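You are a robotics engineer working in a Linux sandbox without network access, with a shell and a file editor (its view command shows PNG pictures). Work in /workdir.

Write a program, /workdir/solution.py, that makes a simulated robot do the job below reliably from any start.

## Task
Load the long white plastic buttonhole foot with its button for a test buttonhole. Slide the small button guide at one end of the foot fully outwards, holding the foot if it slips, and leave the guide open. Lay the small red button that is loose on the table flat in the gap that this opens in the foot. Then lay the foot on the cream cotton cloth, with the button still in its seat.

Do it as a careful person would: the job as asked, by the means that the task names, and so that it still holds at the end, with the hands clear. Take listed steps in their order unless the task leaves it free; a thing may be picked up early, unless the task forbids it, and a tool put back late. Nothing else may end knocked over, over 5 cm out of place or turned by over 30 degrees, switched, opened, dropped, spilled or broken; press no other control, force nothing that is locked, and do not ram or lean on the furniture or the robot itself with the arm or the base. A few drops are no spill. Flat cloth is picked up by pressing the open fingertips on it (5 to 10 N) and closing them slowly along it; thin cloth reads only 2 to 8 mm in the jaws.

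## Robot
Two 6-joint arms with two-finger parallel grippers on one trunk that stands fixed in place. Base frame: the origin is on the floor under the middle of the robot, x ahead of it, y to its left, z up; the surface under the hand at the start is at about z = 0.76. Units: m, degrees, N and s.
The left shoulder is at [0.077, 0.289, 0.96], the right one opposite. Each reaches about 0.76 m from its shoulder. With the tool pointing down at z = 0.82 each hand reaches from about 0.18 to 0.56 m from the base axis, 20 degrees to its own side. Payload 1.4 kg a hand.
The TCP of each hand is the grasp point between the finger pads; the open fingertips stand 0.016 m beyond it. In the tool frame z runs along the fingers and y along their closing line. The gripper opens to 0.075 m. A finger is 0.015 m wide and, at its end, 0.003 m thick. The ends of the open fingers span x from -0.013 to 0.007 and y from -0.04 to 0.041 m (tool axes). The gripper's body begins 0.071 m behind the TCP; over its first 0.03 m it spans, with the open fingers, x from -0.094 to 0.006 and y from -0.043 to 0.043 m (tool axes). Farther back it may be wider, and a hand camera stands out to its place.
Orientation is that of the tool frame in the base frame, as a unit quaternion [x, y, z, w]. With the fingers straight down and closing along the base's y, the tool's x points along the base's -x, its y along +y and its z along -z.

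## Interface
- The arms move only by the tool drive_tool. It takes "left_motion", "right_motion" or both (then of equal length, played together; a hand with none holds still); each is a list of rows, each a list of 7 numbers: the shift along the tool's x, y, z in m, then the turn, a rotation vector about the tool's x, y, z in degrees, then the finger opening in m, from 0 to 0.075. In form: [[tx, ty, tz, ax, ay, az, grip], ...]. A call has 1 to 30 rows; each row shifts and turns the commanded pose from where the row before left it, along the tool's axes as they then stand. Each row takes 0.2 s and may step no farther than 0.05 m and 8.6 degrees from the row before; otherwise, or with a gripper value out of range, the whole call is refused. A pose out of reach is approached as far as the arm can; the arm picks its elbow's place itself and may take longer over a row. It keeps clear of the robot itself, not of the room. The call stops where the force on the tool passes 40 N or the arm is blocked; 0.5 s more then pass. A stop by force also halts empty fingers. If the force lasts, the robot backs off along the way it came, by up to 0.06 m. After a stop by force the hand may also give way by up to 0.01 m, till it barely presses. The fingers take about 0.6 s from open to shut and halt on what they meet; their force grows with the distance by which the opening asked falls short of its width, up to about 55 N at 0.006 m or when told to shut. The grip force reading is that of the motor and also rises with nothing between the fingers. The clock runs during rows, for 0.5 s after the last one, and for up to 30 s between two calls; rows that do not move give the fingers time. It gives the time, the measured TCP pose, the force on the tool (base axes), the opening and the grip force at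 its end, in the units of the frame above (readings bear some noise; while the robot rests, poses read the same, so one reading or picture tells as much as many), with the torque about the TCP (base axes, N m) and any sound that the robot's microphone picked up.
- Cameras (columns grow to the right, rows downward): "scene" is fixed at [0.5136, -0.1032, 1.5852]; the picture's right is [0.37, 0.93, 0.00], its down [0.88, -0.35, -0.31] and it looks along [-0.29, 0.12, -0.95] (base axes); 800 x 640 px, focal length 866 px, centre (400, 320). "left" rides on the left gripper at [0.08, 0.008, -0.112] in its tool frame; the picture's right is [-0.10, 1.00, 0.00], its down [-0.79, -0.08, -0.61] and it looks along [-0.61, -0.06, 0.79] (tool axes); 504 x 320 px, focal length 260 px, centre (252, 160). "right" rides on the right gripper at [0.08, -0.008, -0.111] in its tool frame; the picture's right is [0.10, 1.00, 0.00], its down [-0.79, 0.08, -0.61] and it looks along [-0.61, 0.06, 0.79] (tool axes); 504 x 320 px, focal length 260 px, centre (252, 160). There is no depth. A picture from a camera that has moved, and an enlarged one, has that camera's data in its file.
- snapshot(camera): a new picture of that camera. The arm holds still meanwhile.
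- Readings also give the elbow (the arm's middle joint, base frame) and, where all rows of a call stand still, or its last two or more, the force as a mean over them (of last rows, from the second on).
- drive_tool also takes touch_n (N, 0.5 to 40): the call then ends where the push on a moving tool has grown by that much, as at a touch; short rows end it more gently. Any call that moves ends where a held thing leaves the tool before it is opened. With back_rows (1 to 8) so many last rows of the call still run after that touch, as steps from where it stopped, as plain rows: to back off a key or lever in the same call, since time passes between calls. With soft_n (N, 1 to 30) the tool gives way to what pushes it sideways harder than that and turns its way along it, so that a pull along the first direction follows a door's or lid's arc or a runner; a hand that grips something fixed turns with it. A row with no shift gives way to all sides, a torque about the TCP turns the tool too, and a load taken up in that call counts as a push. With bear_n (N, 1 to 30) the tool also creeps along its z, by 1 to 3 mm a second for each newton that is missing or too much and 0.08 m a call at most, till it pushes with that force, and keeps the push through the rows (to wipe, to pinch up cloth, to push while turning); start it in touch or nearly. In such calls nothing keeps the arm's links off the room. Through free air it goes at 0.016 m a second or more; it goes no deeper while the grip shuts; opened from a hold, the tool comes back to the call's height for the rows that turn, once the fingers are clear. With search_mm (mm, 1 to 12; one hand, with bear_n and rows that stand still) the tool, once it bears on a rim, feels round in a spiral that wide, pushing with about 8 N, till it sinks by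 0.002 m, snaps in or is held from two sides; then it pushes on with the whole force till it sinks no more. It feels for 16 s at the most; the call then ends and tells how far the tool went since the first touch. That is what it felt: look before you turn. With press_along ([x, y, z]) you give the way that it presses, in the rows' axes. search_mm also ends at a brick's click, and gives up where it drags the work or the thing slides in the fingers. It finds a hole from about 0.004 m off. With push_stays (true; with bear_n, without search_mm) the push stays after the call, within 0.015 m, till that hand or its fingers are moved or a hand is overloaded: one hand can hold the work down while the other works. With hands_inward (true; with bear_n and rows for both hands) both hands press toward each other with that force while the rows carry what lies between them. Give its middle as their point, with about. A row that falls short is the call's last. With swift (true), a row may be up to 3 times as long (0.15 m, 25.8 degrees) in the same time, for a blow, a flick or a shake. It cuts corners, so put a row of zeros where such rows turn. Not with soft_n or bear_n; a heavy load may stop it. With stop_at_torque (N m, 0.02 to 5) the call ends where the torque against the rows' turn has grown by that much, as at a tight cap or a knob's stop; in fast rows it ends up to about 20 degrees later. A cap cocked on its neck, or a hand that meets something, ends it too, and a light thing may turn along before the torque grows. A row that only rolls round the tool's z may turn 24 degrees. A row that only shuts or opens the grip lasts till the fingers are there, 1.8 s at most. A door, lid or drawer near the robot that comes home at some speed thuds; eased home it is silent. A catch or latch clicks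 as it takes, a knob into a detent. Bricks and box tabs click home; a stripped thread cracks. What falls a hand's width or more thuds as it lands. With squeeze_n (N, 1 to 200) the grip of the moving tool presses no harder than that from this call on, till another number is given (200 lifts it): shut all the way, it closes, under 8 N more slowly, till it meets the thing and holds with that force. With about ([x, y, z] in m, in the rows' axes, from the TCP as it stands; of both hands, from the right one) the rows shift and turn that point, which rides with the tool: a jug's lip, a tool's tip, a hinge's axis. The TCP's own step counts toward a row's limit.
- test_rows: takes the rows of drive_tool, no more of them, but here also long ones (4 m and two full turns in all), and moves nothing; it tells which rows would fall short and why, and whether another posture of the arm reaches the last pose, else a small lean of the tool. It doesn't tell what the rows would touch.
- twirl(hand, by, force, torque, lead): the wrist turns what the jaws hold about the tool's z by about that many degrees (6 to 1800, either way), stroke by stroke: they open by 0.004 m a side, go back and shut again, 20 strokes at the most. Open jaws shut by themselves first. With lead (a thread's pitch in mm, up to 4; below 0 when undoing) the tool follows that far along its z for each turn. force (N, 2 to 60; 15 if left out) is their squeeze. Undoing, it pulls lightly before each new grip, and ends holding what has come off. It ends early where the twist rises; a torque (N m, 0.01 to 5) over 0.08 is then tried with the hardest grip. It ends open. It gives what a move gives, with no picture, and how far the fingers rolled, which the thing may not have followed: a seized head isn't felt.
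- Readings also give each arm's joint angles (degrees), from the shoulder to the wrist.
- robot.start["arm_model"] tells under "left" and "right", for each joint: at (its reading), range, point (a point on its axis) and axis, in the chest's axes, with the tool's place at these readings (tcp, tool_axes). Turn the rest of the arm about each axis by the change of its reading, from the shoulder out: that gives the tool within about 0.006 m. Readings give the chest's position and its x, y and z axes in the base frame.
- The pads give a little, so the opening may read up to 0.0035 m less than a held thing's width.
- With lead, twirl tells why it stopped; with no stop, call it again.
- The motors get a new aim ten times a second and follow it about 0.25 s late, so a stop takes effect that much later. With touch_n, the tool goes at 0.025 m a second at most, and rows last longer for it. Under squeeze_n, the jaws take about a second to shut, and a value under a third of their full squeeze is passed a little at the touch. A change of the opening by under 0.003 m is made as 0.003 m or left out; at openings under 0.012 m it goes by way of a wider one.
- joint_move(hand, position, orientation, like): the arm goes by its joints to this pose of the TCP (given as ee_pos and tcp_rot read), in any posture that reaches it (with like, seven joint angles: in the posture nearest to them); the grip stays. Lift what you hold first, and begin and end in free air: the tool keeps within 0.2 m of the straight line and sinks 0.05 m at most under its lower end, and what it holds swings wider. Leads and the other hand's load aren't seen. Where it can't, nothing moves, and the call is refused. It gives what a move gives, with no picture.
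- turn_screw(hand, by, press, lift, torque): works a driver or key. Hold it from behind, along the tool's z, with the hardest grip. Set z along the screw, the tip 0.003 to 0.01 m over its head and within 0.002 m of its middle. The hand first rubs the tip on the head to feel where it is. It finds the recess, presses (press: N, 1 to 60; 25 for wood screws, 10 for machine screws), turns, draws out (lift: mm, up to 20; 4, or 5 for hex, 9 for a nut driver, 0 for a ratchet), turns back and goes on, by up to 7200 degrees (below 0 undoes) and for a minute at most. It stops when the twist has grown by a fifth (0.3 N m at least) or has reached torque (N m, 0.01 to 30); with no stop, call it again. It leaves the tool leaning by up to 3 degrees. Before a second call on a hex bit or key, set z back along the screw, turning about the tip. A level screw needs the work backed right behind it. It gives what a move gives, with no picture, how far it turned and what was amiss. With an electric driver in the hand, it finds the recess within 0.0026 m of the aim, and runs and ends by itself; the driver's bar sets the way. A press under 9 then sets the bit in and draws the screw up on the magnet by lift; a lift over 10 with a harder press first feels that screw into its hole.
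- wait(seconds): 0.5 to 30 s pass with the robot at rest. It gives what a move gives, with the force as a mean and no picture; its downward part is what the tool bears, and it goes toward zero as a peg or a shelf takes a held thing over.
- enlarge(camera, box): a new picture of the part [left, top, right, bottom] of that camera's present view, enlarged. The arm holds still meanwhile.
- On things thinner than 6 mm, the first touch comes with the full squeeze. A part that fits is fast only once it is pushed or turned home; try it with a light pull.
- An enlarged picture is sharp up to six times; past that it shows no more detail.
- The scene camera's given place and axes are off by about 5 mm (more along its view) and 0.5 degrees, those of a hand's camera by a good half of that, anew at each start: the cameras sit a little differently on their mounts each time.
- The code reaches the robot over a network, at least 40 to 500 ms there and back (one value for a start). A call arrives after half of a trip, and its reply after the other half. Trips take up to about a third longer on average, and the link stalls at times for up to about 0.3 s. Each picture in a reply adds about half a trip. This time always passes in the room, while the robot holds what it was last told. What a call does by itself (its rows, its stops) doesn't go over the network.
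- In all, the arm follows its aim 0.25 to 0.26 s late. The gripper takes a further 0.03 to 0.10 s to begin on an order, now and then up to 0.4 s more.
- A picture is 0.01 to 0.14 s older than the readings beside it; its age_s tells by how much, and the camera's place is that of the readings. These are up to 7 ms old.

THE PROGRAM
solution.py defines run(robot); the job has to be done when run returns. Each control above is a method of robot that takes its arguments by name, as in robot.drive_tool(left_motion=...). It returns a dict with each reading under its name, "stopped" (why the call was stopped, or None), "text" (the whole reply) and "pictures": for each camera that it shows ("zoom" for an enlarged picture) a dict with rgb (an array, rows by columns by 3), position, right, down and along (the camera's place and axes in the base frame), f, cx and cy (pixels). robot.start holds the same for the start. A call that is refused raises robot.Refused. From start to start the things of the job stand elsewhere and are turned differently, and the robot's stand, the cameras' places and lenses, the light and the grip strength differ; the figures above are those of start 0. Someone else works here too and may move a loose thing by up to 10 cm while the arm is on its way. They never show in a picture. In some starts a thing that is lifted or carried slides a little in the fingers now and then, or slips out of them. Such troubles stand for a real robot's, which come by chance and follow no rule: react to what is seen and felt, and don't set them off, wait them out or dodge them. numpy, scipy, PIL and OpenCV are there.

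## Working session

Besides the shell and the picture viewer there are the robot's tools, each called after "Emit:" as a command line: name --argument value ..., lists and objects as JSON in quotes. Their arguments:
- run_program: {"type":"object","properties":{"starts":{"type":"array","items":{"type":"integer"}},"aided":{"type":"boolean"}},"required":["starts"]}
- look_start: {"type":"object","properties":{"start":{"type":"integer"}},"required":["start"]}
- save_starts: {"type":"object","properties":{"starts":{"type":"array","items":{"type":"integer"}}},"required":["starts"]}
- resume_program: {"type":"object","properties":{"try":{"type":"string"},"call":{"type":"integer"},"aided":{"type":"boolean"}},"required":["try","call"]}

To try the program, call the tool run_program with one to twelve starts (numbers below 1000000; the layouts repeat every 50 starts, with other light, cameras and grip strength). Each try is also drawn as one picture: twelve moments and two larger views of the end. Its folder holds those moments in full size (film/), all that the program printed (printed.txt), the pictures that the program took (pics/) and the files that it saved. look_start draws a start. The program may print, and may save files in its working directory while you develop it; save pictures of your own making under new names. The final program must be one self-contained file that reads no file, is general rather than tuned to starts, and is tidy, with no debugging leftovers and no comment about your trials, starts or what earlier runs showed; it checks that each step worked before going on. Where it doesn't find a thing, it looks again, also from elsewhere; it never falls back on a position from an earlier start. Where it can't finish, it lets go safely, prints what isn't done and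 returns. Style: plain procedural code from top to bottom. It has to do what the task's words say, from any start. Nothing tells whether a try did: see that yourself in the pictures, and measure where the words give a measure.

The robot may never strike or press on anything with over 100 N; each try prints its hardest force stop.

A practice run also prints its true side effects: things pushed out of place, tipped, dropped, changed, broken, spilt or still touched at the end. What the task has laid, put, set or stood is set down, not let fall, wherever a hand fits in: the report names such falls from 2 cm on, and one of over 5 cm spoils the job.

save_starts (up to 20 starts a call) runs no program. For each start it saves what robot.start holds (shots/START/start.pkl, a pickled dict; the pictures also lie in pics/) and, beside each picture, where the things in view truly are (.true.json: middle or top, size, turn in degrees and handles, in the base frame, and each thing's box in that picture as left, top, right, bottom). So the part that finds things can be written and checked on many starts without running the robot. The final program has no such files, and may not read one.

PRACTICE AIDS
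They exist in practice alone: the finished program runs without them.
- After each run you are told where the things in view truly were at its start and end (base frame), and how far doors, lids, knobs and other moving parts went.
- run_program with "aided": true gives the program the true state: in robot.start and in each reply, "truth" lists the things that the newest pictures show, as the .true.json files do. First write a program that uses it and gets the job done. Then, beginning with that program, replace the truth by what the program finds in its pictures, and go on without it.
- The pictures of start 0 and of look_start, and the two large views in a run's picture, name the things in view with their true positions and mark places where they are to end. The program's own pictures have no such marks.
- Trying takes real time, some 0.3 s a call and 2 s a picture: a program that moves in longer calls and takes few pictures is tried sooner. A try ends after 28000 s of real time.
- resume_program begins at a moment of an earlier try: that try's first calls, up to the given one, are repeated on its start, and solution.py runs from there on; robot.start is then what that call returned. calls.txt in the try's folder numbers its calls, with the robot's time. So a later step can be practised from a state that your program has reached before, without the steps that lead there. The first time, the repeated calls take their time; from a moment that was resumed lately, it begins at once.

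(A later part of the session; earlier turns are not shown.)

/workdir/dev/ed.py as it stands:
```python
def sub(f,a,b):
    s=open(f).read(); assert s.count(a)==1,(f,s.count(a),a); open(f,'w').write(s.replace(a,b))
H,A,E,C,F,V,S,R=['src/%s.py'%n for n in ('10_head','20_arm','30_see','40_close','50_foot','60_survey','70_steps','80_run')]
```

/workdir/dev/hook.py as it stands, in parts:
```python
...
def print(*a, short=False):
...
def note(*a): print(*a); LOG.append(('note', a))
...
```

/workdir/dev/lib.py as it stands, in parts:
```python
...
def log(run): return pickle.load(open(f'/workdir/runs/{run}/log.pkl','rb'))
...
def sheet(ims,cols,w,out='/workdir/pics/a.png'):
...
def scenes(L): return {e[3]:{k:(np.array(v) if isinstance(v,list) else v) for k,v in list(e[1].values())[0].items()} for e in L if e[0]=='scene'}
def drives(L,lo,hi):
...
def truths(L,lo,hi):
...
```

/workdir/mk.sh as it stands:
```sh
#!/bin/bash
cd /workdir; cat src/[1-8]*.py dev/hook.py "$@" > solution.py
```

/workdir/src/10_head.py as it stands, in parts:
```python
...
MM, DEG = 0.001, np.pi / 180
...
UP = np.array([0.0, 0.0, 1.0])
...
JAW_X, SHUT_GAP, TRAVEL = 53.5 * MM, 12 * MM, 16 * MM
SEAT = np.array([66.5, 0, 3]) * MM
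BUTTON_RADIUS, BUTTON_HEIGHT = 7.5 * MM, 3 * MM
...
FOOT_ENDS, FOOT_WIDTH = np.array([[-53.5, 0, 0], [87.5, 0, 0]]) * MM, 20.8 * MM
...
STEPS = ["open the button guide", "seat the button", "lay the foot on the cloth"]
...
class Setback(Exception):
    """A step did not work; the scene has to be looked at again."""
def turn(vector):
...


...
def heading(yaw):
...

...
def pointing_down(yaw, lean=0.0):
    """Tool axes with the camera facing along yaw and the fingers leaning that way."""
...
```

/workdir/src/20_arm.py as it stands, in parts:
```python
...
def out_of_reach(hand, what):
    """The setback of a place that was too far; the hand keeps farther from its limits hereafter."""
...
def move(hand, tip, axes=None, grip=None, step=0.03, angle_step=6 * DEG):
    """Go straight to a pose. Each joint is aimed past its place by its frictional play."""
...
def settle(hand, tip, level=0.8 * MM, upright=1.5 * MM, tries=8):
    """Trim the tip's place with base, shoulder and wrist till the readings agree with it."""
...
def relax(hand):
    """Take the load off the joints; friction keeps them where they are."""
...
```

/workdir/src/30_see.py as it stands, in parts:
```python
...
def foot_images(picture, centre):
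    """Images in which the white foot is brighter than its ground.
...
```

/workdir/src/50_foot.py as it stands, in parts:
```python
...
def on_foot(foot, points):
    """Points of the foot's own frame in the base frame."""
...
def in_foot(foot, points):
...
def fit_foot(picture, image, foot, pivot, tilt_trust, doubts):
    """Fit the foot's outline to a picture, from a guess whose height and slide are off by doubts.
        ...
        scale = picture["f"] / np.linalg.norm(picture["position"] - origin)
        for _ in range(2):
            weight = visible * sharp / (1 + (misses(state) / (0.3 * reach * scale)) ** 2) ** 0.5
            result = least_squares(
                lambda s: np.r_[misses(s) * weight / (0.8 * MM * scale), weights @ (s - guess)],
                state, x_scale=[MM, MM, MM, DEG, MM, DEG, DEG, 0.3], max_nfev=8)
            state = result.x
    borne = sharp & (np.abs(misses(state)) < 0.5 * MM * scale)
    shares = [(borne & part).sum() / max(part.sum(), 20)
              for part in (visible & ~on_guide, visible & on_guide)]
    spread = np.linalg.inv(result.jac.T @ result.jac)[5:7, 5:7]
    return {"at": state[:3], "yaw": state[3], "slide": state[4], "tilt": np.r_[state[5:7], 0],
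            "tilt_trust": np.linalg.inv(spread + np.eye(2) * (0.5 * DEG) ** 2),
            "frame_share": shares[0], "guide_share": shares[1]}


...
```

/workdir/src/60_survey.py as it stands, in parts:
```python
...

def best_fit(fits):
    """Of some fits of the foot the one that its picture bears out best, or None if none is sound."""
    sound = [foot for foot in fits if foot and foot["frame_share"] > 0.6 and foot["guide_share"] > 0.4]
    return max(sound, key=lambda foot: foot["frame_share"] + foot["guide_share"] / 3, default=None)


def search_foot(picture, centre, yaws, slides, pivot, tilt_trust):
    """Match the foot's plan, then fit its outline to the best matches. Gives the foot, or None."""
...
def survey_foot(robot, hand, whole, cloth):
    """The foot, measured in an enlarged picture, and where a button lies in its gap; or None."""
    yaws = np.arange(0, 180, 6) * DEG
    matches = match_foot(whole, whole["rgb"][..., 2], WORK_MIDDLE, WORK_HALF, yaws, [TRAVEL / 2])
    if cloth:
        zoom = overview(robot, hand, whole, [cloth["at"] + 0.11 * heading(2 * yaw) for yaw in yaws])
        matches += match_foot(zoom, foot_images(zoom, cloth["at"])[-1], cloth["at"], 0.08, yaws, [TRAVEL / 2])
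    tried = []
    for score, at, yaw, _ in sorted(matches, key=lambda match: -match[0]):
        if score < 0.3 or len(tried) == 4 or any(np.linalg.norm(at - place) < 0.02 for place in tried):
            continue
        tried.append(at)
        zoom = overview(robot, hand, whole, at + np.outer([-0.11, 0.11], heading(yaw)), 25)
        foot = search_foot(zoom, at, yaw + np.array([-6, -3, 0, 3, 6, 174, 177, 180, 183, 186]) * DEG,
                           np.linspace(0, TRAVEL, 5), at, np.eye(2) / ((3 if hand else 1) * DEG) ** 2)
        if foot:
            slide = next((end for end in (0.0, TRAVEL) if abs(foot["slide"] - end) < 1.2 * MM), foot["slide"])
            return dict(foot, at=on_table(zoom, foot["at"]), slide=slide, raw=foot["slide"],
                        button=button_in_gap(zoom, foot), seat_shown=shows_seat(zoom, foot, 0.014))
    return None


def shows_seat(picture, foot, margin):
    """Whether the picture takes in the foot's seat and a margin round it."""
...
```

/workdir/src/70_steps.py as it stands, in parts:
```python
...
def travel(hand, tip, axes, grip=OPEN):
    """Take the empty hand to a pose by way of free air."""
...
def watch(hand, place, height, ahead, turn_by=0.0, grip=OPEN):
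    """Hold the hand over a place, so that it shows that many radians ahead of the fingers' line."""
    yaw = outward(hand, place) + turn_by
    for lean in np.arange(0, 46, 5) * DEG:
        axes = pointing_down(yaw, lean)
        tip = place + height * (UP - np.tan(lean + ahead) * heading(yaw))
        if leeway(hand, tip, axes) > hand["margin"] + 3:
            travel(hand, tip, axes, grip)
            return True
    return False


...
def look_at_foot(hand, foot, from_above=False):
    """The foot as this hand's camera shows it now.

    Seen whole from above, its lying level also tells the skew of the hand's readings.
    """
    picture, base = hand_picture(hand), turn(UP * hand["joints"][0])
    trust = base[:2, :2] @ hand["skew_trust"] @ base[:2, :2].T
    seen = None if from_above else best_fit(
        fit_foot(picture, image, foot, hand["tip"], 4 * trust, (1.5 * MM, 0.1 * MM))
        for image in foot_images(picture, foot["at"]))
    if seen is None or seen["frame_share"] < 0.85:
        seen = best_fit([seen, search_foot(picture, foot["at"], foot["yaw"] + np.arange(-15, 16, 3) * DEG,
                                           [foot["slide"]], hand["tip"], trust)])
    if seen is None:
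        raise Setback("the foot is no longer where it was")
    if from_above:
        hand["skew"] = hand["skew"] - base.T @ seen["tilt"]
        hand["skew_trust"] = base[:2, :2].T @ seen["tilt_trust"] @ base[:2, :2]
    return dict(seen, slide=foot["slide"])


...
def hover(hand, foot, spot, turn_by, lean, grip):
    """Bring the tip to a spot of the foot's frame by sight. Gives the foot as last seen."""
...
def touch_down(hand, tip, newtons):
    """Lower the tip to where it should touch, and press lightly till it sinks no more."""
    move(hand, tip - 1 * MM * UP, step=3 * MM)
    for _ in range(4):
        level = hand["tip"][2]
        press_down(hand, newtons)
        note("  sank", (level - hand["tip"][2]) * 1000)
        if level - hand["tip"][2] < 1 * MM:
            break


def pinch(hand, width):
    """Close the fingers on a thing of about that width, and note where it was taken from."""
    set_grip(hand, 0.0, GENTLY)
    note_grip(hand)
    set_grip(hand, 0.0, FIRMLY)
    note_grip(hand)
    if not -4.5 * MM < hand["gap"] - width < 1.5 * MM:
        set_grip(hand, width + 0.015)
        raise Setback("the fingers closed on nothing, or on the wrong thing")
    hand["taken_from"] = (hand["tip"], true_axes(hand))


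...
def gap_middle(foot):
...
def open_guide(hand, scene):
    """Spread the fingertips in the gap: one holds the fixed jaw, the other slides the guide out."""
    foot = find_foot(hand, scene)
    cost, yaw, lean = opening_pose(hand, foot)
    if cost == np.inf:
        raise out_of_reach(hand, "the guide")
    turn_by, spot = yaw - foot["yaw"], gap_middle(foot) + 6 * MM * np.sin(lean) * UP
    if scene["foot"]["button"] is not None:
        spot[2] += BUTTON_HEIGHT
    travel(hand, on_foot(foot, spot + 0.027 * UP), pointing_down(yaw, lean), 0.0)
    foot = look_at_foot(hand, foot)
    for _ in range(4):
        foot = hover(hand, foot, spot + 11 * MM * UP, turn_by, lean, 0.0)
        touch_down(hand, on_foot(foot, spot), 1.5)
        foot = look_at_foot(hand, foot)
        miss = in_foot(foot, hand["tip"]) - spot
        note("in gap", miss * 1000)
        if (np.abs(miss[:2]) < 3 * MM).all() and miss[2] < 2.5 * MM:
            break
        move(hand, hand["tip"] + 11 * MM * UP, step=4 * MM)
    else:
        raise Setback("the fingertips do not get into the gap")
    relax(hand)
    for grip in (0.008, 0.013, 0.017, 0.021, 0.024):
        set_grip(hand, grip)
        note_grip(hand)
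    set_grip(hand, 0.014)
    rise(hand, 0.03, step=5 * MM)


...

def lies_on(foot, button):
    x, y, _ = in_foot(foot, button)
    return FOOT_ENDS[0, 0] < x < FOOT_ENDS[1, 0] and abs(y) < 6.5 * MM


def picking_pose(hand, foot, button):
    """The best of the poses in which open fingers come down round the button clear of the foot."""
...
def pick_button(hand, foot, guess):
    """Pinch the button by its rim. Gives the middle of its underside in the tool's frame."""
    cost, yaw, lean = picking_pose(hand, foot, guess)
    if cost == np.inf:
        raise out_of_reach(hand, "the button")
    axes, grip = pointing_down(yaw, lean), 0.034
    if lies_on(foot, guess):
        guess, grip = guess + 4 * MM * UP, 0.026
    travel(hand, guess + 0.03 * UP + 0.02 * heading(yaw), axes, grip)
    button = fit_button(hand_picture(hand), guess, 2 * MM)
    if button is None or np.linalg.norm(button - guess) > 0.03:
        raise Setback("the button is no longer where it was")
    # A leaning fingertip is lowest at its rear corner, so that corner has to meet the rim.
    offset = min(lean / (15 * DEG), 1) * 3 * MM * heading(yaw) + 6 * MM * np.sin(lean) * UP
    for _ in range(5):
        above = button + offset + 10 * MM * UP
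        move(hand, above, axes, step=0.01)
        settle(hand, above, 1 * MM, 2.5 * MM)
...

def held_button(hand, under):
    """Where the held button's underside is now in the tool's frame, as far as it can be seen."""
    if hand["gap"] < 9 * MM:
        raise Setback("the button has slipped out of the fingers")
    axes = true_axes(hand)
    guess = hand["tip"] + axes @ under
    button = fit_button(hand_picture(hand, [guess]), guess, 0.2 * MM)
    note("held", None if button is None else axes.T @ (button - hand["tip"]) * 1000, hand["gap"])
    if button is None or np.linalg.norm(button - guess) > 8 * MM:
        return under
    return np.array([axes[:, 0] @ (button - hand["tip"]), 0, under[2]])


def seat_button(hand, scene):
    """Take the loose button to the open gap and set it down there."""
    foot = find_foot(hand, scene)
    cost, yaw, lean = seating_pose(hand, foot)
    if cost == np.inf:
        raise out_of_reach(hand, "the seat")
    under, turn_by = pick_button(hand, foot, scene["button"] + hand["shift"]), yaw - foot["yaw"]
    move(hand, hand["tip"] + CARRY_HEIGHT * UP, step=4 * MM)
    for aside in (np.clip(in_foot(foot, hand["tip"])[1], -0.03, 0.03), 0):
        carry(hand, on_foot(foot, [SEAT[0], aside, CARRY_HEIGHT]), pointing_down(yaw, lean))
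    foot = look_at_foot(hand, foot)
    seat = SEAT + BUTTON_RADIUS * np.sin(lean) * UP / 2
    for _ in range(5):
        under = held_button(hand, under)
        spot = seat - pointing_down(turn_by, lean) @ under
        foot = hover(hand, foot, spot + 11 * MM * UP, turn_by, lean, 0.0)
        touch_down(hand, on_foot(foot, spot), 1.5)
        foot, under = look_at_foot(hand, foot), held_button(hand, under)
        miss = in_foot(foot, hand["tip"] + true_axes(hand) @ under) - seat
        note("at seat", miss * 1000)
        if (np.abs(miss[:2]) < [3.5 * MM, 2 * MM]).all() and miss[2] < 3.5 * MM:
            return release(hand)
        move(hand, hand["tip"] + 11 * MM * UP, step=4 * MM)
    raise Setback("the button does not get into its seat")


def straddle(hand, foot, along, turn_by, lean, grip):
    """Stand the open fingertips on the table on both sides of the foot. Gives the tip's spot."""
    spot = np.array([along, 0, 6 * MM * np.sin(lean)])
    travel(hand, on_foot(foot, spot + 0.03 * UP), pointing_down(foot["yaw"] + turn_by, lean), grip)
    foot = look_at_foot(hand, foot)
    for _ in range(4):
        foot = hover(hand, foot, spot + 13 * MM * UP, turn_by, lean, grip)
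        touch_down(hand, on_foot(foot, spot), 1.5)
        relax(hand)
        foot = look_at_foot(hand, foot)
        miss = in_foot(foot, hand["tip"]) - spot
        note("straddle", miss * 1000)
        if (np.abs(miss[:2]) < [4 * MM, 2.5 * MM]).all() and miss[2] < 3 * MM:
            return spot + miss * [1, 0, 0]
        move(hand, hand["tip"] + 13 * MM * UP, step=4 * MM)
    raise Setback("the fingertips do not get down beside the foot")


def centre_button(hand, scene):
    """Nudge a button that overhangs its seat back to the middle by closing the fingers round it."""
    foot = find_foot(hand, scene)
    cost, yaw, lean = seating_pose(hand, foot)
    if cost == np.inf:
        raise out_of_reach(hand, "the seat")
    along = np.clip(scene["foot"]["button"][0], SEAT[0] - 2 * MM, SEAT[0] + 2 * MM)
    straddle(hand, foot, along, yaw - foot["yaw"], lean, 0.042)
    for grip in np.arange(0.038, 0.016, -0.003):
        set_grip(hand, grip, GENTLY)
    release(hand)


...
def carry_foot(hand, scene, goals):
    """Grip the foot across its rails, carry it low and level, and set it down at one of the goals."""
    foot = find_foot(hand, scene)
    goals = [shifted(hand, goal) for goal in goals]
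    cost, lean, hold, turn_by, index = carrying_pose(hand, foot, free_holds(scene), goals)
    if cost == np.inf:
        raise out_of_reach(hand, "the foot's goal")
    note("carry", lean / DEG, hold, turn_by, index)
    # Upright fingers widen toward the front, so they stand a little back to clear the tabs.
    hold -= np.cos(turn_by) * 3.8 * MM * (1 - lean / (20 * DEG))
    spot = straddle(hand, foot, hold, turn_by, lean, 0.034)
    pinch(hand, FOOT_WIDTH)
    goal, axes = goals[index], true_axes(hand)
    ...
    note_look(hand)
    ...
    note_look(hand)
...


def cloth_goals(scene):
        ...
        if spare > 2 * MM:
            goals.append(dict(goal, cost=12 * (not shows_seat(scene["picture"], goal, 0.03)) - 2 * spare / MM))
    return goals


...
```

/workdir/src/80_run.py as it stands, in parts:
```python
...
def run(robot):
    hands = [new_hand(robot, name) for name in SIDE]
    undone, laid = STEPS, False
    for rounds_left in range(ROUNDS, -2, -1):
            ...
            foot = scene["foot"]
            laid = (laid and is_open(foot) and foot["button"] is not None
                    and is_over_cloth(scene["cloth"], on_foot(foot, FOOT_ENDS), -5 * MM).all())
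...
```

```bash
cd /workdir && python3 - <<'E'
exec(open('dev/ed.py').read())
sub(S,'''goals.append(dict(goal, cost=12 * (not shows_seat(scene["picture"], goal, 0.03)) - 2 * spare / MM))''','''unseen = not shows_seat(scene["picture"], goal, 0.03)
            goals.append(dict(goal, cost=12 * unseen + 2 * (12 - spare / MM)))''')
sub(S,'''    move(hand, tip - 1 * MM * UP, step=3 * MM)
''','''    move(hand, tip - 1 * MM * UP, step=3 * MM)
    for _ in range(2):
        if hand["tip"][2] > tip[2] + 0.5 * MM:
            settle(hand, tip - 1 * MM * UP, tries=1)
''')
sub(F,'''    shares = [(borne & part).sum() / max(part.sum(), 20)
''','''    shares = [((borne & part).sum() + 5) / (part.sum() + 10)
''')
sub(V,'''            slide = next((end for end in (0.0, TRAVEL) if abs(foot["slide"] - end) < 1.2 * MM), foot["slide"])
''','''            slide = TRAVEL if foot["slide"] > TRAVEL - 1.2 * MM else foot["slide"] * (foot["slide"] > 1.2 * MM)
''')
s=open(S).read()
a=s.index('def straddle'); b=s.index('def centre_button')
s=s[:a]+s[b:]
a=s.index('def pinch(')
s=s[:a]+'''def stand_at(hand, foot, spot, turn_by, lean, grip, play):
    """Set the fingertips down at a spot of the foot's frame, within some play. Gives where they stand."""
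    spot = np.asarray(spot) + 6 * MM * np.sin(lean) * UP
    above = np.r_[spot[:2], 13.5 * MM + 6 * MM * np.sin(lean)]
    travel(hand, on_foot(foot, above + 0.017 * UP), pointing_down(foot["yaw"] + turn_by, lean), grip)
    foot = look_at_foot(hand, foot)
    for _ in range(4):
        foot = hover(hand, foot, above, turn_by, lean, grip)
        touch_down(hand, on_foot(foot, spot), 1.5)
        relax(hand)
        foot = look_at_foot(hand, foot)
        miss = in_foot(foot, hand["tip"]) - spot
        note("in gap" if grip == 0 else "straddle", miss * 1000)
        if (np.abs(miss[:2]) < play).all() and miss[2] < 3 * MM:
            return spot + miss * [1, 0, 0]
        move(hand, hand["tip"] + 12 * MM * UP, step=4 * MM)
    raise Setback("the fingertips do not get down at the foot")


'''+s[a:]
a=s.index('    turn_by, spot = yaw - foot["yaw"], gap_middle'); b=s.index('    for grip in (0.008')
s=s[:a]+'''    spot = gap_middle(foot) + (foot["button"] is not None) * BUTTON_HEIGHT * UP
    stand_at(hand, foot, spot, yaw - foot["yaw"], lean, 0.0, 3 * MM)
'''+s[b:]
open(S,'w').write(s)
sub(S,'''    return dict(seen, slide=foot["slide"])''','''    return dict(foot, at=seen["at"], yaw=seen["yaw"], frame_share=seen["frame_share"], guide_share=seen["guide_share"])''')
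sub(S,'straddle(hand, foot, along, yaw - foot["yaw"], lean, 0.042)','stand_at(hand, foot, [along, 0, 0], yaw - foot["yaw"], lean, 0.042, [4 * MM, 2.5 * MM])')
sub(S,'along = np.clip(scene["foot"]["button"][0],','along = np.clip(foot["button"][0],')
sub(S,'straddle(hand, foot, hold, turn_by, lean, 0.034)','stand_at(hand, foot, [hold, 0, 0], turn_by, lean, 0.034, [4 * MM, 2.5 * MM])')
sub(S,'''def lies_on(foot, button):
    x, y, _ = in_foot(foot, button)
    return FOOT_ENDS[0, 0] < x < FOOT_ENDS[1, 0] and abs(y) < 6.5 * MM
''','''def lies_on(foot, button):
    """Whether the foot bears a stray button; in the window between its rails, the table does."""
    x, y, _ = in_foot(foot, button)
    return FOOT_ENDS[0, 0] < x < FOOT_ENDS[1, 0] and abs(x) > 13 * MM and abs(y) < 6.5 * MM
''')
sub(S,'''    axes, grip = pointing_down(yaw, lean), 0.034
    if lies_on(foot, guess):
        guess, grip = guess + 4 * MM * UP, 0.026
    travel(hand, guess + 0.03 * UP + 0.02 * heading(yaw), axes, grip)
''','''    axes = pointing_down(yaw, lean)
    travel(hand, guess + 0.03 * UP + 0.02 * heading(yaw), axes, 0.034)
''')
sub(S,'''def held_button(''','''def pick_off_foot(hand, foot, spot):
    """Pinch a button that has fallen onto the foot, at that spot of the foot's frame."""
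    cost, yaw, lean = picking_pose(hand, foot, on_foot(foot, spot))
    if cost == np.inf:
        raise out_of_reach(hand, "the button")
    stand_at(hand, foot, [*spot[:2], SEAT[2] + 2 * MM], yaw - foot["yaw"], lean, 0.026, 3 * MM)
    pinch(hand, 2 * BUTTON_RADIUS)
    return np.zeros(3)


def held_button(''')
sub(S,'''    under, turn_by = pick_button(hand, foot, scene["button"] + hand["shift"]), yaw - foot["yaw"]
''','''    turn_by = yaw - foot["yaw"]
    if lies_on(scene["foot"], scene["button"]):
        under = pick_off_foot(hand, foot, in_foot(scene["foot"], scene["button"]))
    else:
        under = pick_button(hand, foot, scene["button"] + hand["shift"])
''')
E
grep -n "def open_guide" -A14 src/70_steps.py; grep -v "grip\|sank\|lift\|  look\|held" runs/020_start101/full.txt | sed -n 4,14p | cut -c1-130;  grep -v "grip\|sank\|lift\|  look\|held" runs/020_start105/full.txt | sed -n 4,18p | cut -c1-130; grep -v "grip\|sank\|lift\|  look" runs/020_start102/full.txt | sed -n 3,10p | cut -c1-130; python3 - <<'E'
exec(open('/workdir/dev/lib.py').read())
L=log('020_start102'); drives(L,76,80); truths(L,74,85)
E
```

```text
204:def open_guide(hand, scene):
205-    """Spread the fingertips in the gap: one holds the fixed jaw, the other slides the guide out."""
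206-    foot = find_foot(hand, scene)
207-    cost, yaw, lean = opening_pose(hand, foot)
208-    if cost == np.inf:
209-        raise out_of_reach(hand, "the guide")
210-    spot = gap_middle(foot) + (foot["button"] is not None) * BUTTON_HEIGHT * UP
211-    stand_at(hand, foot, spot, yaw - foot["yaw"], lean, 0.0, 3 * MM)
212-    for grip in (0.008, 0.013, 0.017, 0.021, 0.024):
213-        set_grip(hand, grip)
214-        note_grip(hand)
215-    set_grip(hand, 0.014)
216-    rise(hand, 0.03, step=5 * MM)
217-
218-
at button [-3.8  0.   0. ]
at button [-0.6  1.  -0. ]
at seat [-0.5 -0.7 -0.7]
Setback SABOTAGE [-32.   0.   6.]
SCENE foot [372.7  27.1 760. ] yaw -55.3 slide 15.5 shares 1.00 1.00 button [388.8   1.5 760. ] in gap None cloth [520. -21. 760.]
at button [ 4.8 -1.  -0. ]
at button [-4.1  0.3 -0. ]
at button [ 4.9  0.2 -0. ]
at button [-1.5  0.6 -0. ]
at seat [-0.2  1.  -1.4]
SCENE foot [371.   27.1 760. ] yaw -56.3 slide 15.4 shares 1.00 1.00 button None in gap [66.4  2.4  3. ] cloth [520. -21. 760.] 0 
at button [-4.  -0.8  0. ]
at button [-2.9  0.1 -0. ]
at button [-2.4 -0.  -0. ]
Setback: the foot is no longer where it was
Setback SABOTAGE [  2. -17.   0.]
SCENE foot [322.8  43.3 760. ] yaw -30.0 slide 14.9 shares 0.99 0.98 button [362.7  87.6 760. ] in gap None cloth [472. -15. 760.]
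at button [-1.8  0.9  0. ]
Setback: the foot is no longer where it was
SCENE foot [322.8  43.3 760. ] yaw -30.0 slide 15.0 shares 0.99 0.97 button [367.2  90.9 760. ] in gap None cloth [472. -15. 760.]
at button [-2.2  0.8 -0. ]
at seat [-0.9 -1.1 -0.4]
SCENE foot [323.1  43.1 760. ] yaw -30.0 slide 15.0 shares 1.00 0.97 button None in gap [67.2 -1.9  3. ] cloth [472. -15. 760.] 0 
carry 0.0 -0.035 0 18
Setback: the foot is no longer where it was
SCENE foot [323.1  43.1 760. ] yaw -30.0 slide 15.0 shares 1.00 0.97 button None in gap [67.2 -1.9  3. ] cloth [472. -15. 760.] 0 
SCENE foot [286.7 -39.9 760. ] yaw -44.6 slide 15.7 shares 1.00 1.00 button [302.4  74.4 760. ] in gap None cloth [475. -15. 760.]
at button [ 0.3  0.2 -0. ]
held [ 0.9  0.1 -0. ] 0.0142
held [ 0.1 -0.  -0. ] 0.0142
at seat [ 0.4 -0.3 -0.1]
  TEXT 80 ['stopped in row 4 (right hand): the held thing left the tool; the commanded pose is now the measured one']
Setback: the right arm stopped: stopped in row 4 (right hand): the held thing left the tool; the commanded pose is now the measure
SCENE foot [286.8 -39.7 760. ] yaw -45.0 slide 15.7 shares 1.00 0.99 button None in gap [66.9 -1.4  3. ] cloth [475. -15. 760.] 0 
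76 r rows 5 tip [328.45 -97.6  762.02] joints [ 30.97  32.63 111.42  37.89  -2.19  74.59] F [0.3 0.9 4. ] gap 0.0142
77 r rows 4 tip [328.03 -97.36 761.62] joints [ 30.95  32.63 111.56  37.72  -2.03  74.67] F [2.9 1.3 4.2] gap 0.0142
80 r rows 4 tip [326.4  -98.55 772.82] joints [ 30.87  30.79 111.43  39.75  -1.94  74.59] F [-0.6 -0.3  0.4] gap 0.0
 T 75 foot [0.282, -0.041, 0.764] -135.0 tilt 0 guide 0.028 btn (array([ 2.12,  0.71, 13.  ]), 1)
 T 78 foot [0.282, -0.041, 0.765] -135.0 tilt 1 guide 0.028 btn (array([1.41, 0.  , 1.  ]), 0)
 T 79 foot [0.282, -0.041, 0.765] -135.0 tilt 0 guide 0.028 btn (array([1.41, 0.  , 1.  ]), 0)
 T 84 foot [0.282, -0.041, 0.764] -135.0 tilt 0 guide 0.028 btn (array([ 1.41, -1.41,  1.  ]), 0)
 T 85 foot [0.282, -0.041, 0.764] -135.0 tilt 0 guide 0.028 btn (array([ 1.41, -1.41,  1.  ]), 0)
```

```bash
cd /workdir && grep -B4 "^Setback: the foot" runs/020_start105/full.txt | head -14 | cut -c1-130; python3 - <<'E'
exec(open('/workdir/dev/lib.py').read())
L=log('020_start105')
ims=[];k=0
for i,e in enumerate(L):
    if e[0]=='pic' and L[i+1][0] not in('foot','button') and e[1]['taken_from']:
        print(e[4],e[1]['tip'],e[1]['gap']); ims.append(e[2]['rgb'])
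        if len(ims)==2: break
sc=scenes(L); ks=sorted(sc); print(ks[:14])
ims.append(sc[ks[6]]['rgb'])
sheet(ims,3,504)
E
```

```text
  look 88 l tip in foot [68.3  4.7 16.8] moved [-3.5 -2.2  0.5] slide 16.0 sh 0.98 0.68 skew [1.8 0.7]
held [-2.8  0.  -0.2] 0.0142
  look 94 l tip in foot [63.2 -0.9 15.3] moved [ 1.2  0.8 -0.6] slide 16.0 sh 1.00 0.67 skew [1.8 0.7]
  sank 0.20003197368456682
Setback: the foot is no longer where it was
--
  look 141 l tip in foot [69.5  4.4 17.2] moved [-3.9 -1.2  0.4] slide 16.0 sh 0.98 0.79 skew [2.2 0. ]
held [-2.5  0.  -0.5] 0.0144
  look 147 l tip in foot [62.9  0.  15.5] moved [ 0.6 -0.2 -1.1] slide 16.0 sh 1.00 1.00 skew [2.2 0. ]
  sank 0.7001322293366252
Setback: the foot is no longer where it was
--
  look 216 r tip in foot [-40.3   3.4  32.4] moved [ 1.7 -1.9 -1.6] slide 16.0 sh 0.98 0.45 skew [2.5 4. ]
  look 221 r tip in foot [-39.7  -1.3  11.2] moved [1.1 0.1 0.4] slide 16.0 sh 0.92 0.45 skew [2.5 4. ]
97 [0.37 0.01 0.76] 0.0144
150 [0.37 0.   0.76] 0.0144
[5, 6, 7, 8, 46, 47, 48, 49, 119, 120, 121, 122, 168, 169]
```

View /workdir/pics/a.png

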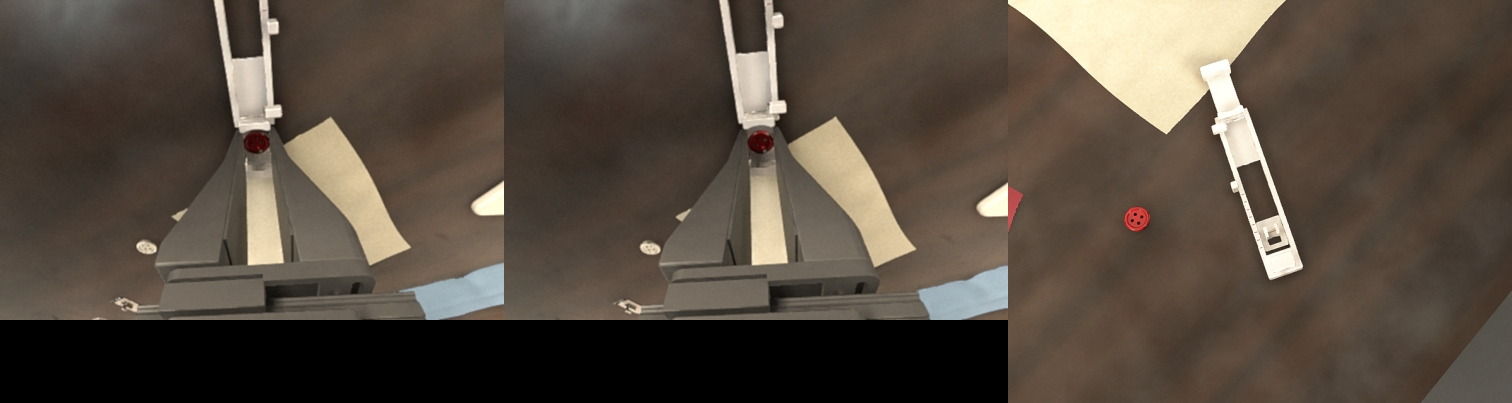

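```bash
cd /workdir && python3 - <<'E'
exec(open('dev/ed.py').read())
sub(V,'''def best_fit(fits):
    """Of some fits of the foot the one that its picture bears out best, or None if none is sound."""
    sound = [foot for foot in fits if foot and foot["frame_share"] > 0.6 and foot["guide_share"] > 0.4]
''','''def best_fit(fits, frame_share=0.6, guide_share=0.4):
    """Of some fits of the foot the one that its picture bears out best, or None if none is sound."""
    sound = [foot for foot in fits
             if foot and foot["frame_share"] > frame_share and foot["guide_share"] > guide_share]
''')
s=open(S).read()
a=s.index('    seen = None if from_above else best_fit('); b=s.index('    if seen is None:\n        raise Setback("the foot is no')
s=s[:a]+'''    fits = [fit_foot(picture, image, foot, hand["tip"], 4 * trust, (1.5 * MM, 0.1 * MM))
            for image in foot_images(picture, foot["at"]) if not from_above]
    seen = best_fit(fits, 0.85, 0) or best_fit(fits + [search_foot(
        picture, foot["at"], foot["yaw"] + np.arange(-15, 16, 3) * DEG, [foot["slide"]], hand["tip"], trust)])
'''+s[b:]
open(S,'w').write(s)
sub(V,'''            slide = TRAVEL if foot["slide"] > TRAVEL - 1.2 * MM else foot["slide"] * (foot["slide"] > 1.2 * MM)
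''','')
sub(V,'slide=slide, raw=foot["slide"],','slide=max(foot["slide"], 0.0), raw=foot["slide"],')
sub(R,'undone, laid = STEPS, False','undone, laid, slide_doubt = STEPS, False, 1.5 * MM')
sub(R,'''            laid = (laid and''','''            # A guide that still looks a little short after being pushed again stands at its stop.
            if foot["slide"] > TRAVEL - slide_doubt:
                foot["slide"] = TRAVEL
            elif foot["slide"] > TRAVEL - 3 * MM:
                slide_doubt += 0.4 * MM
            laid = (laid and''')
E
cat > dev/sab.py <<'E'

SAB = {(0.358, -0.03): (0, 11, 1), (0.377, 0.022): (-32, 0, 6), (0.286, -0.048): (-10, 0, 7), (0.335, -0.031): (-70, 1, 5), (0.352, -0.001): 'blind', (0.329, 0.037): (2, -17, 0), (0.337, -0.056): 'short', (0.482, 0.129): None}
_release, _look2, _overview, _run2, _set_grip, _survey = release, look_at_foot, overview, run, set_grip, survey
ST = {}
def look_at_foot(hand, foot, from_above=False):
    ST['foot'] = _look2(hand, foot, from_above); return ST['foot']
def release(hand):
    if isinstance(ST.get('sab'), tuple) and 0.01 < hand['gap'] < 0.016:
        d = np.array(ST.pop('sab')) * MM; t = hand['tip'] + turn(UP * ST['foot']['yaw']) @ d
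        move(hand, hand['tip'] + 0.012 * UP, step=0.004); move(hand, t + 0.01 * UP, step=0.006); settle(hand, t + 0.01 * UP); touch_down(hand, t, 1.5)
        print('Setback SABOTAGE', d * 1000)
    if ST.get('sab') == 'short' and hand['gap'] > 0.018: ST.pop('sab')
    _release(hand)
def set_grip(hand, grip, squeeze=200):
    if ST.get('sab') == 'short' and grip in (0.021, 0.024): grip = 0.02
    _set_grip(hand, grip, squeeze)
def survey(robot, hands):
    s = _survey(robot, hands)
    if ST.get('sab') == 'short' and s['foot']['slide'] > 0.01: s['foot']['slide'] = 0.0146
    return s
def overview(robot, hand, whole=None, points=None, border=0):
    p = _overview(robot, hand, whole, points, border)
    if ST.get('sab') == 'blind' and not hand: p = dict(p, rgb=p['rgb'] * 0 + 40)
    return p
def run(robot):
    global ROUNDS
    ROUNDS = 10
    f = [t for t in robot.start['truth'] if t['name'] == 'white buttonhole foot'][0]['centre']
    ST['sab'] = SAB[min(SAB, key=lambda k: np.hypot(k[0] - f[0], k[1] - f[1]))]
    _run2(robot)
E
./mk.sh dev/sab.py
```

```text
(no output)
```

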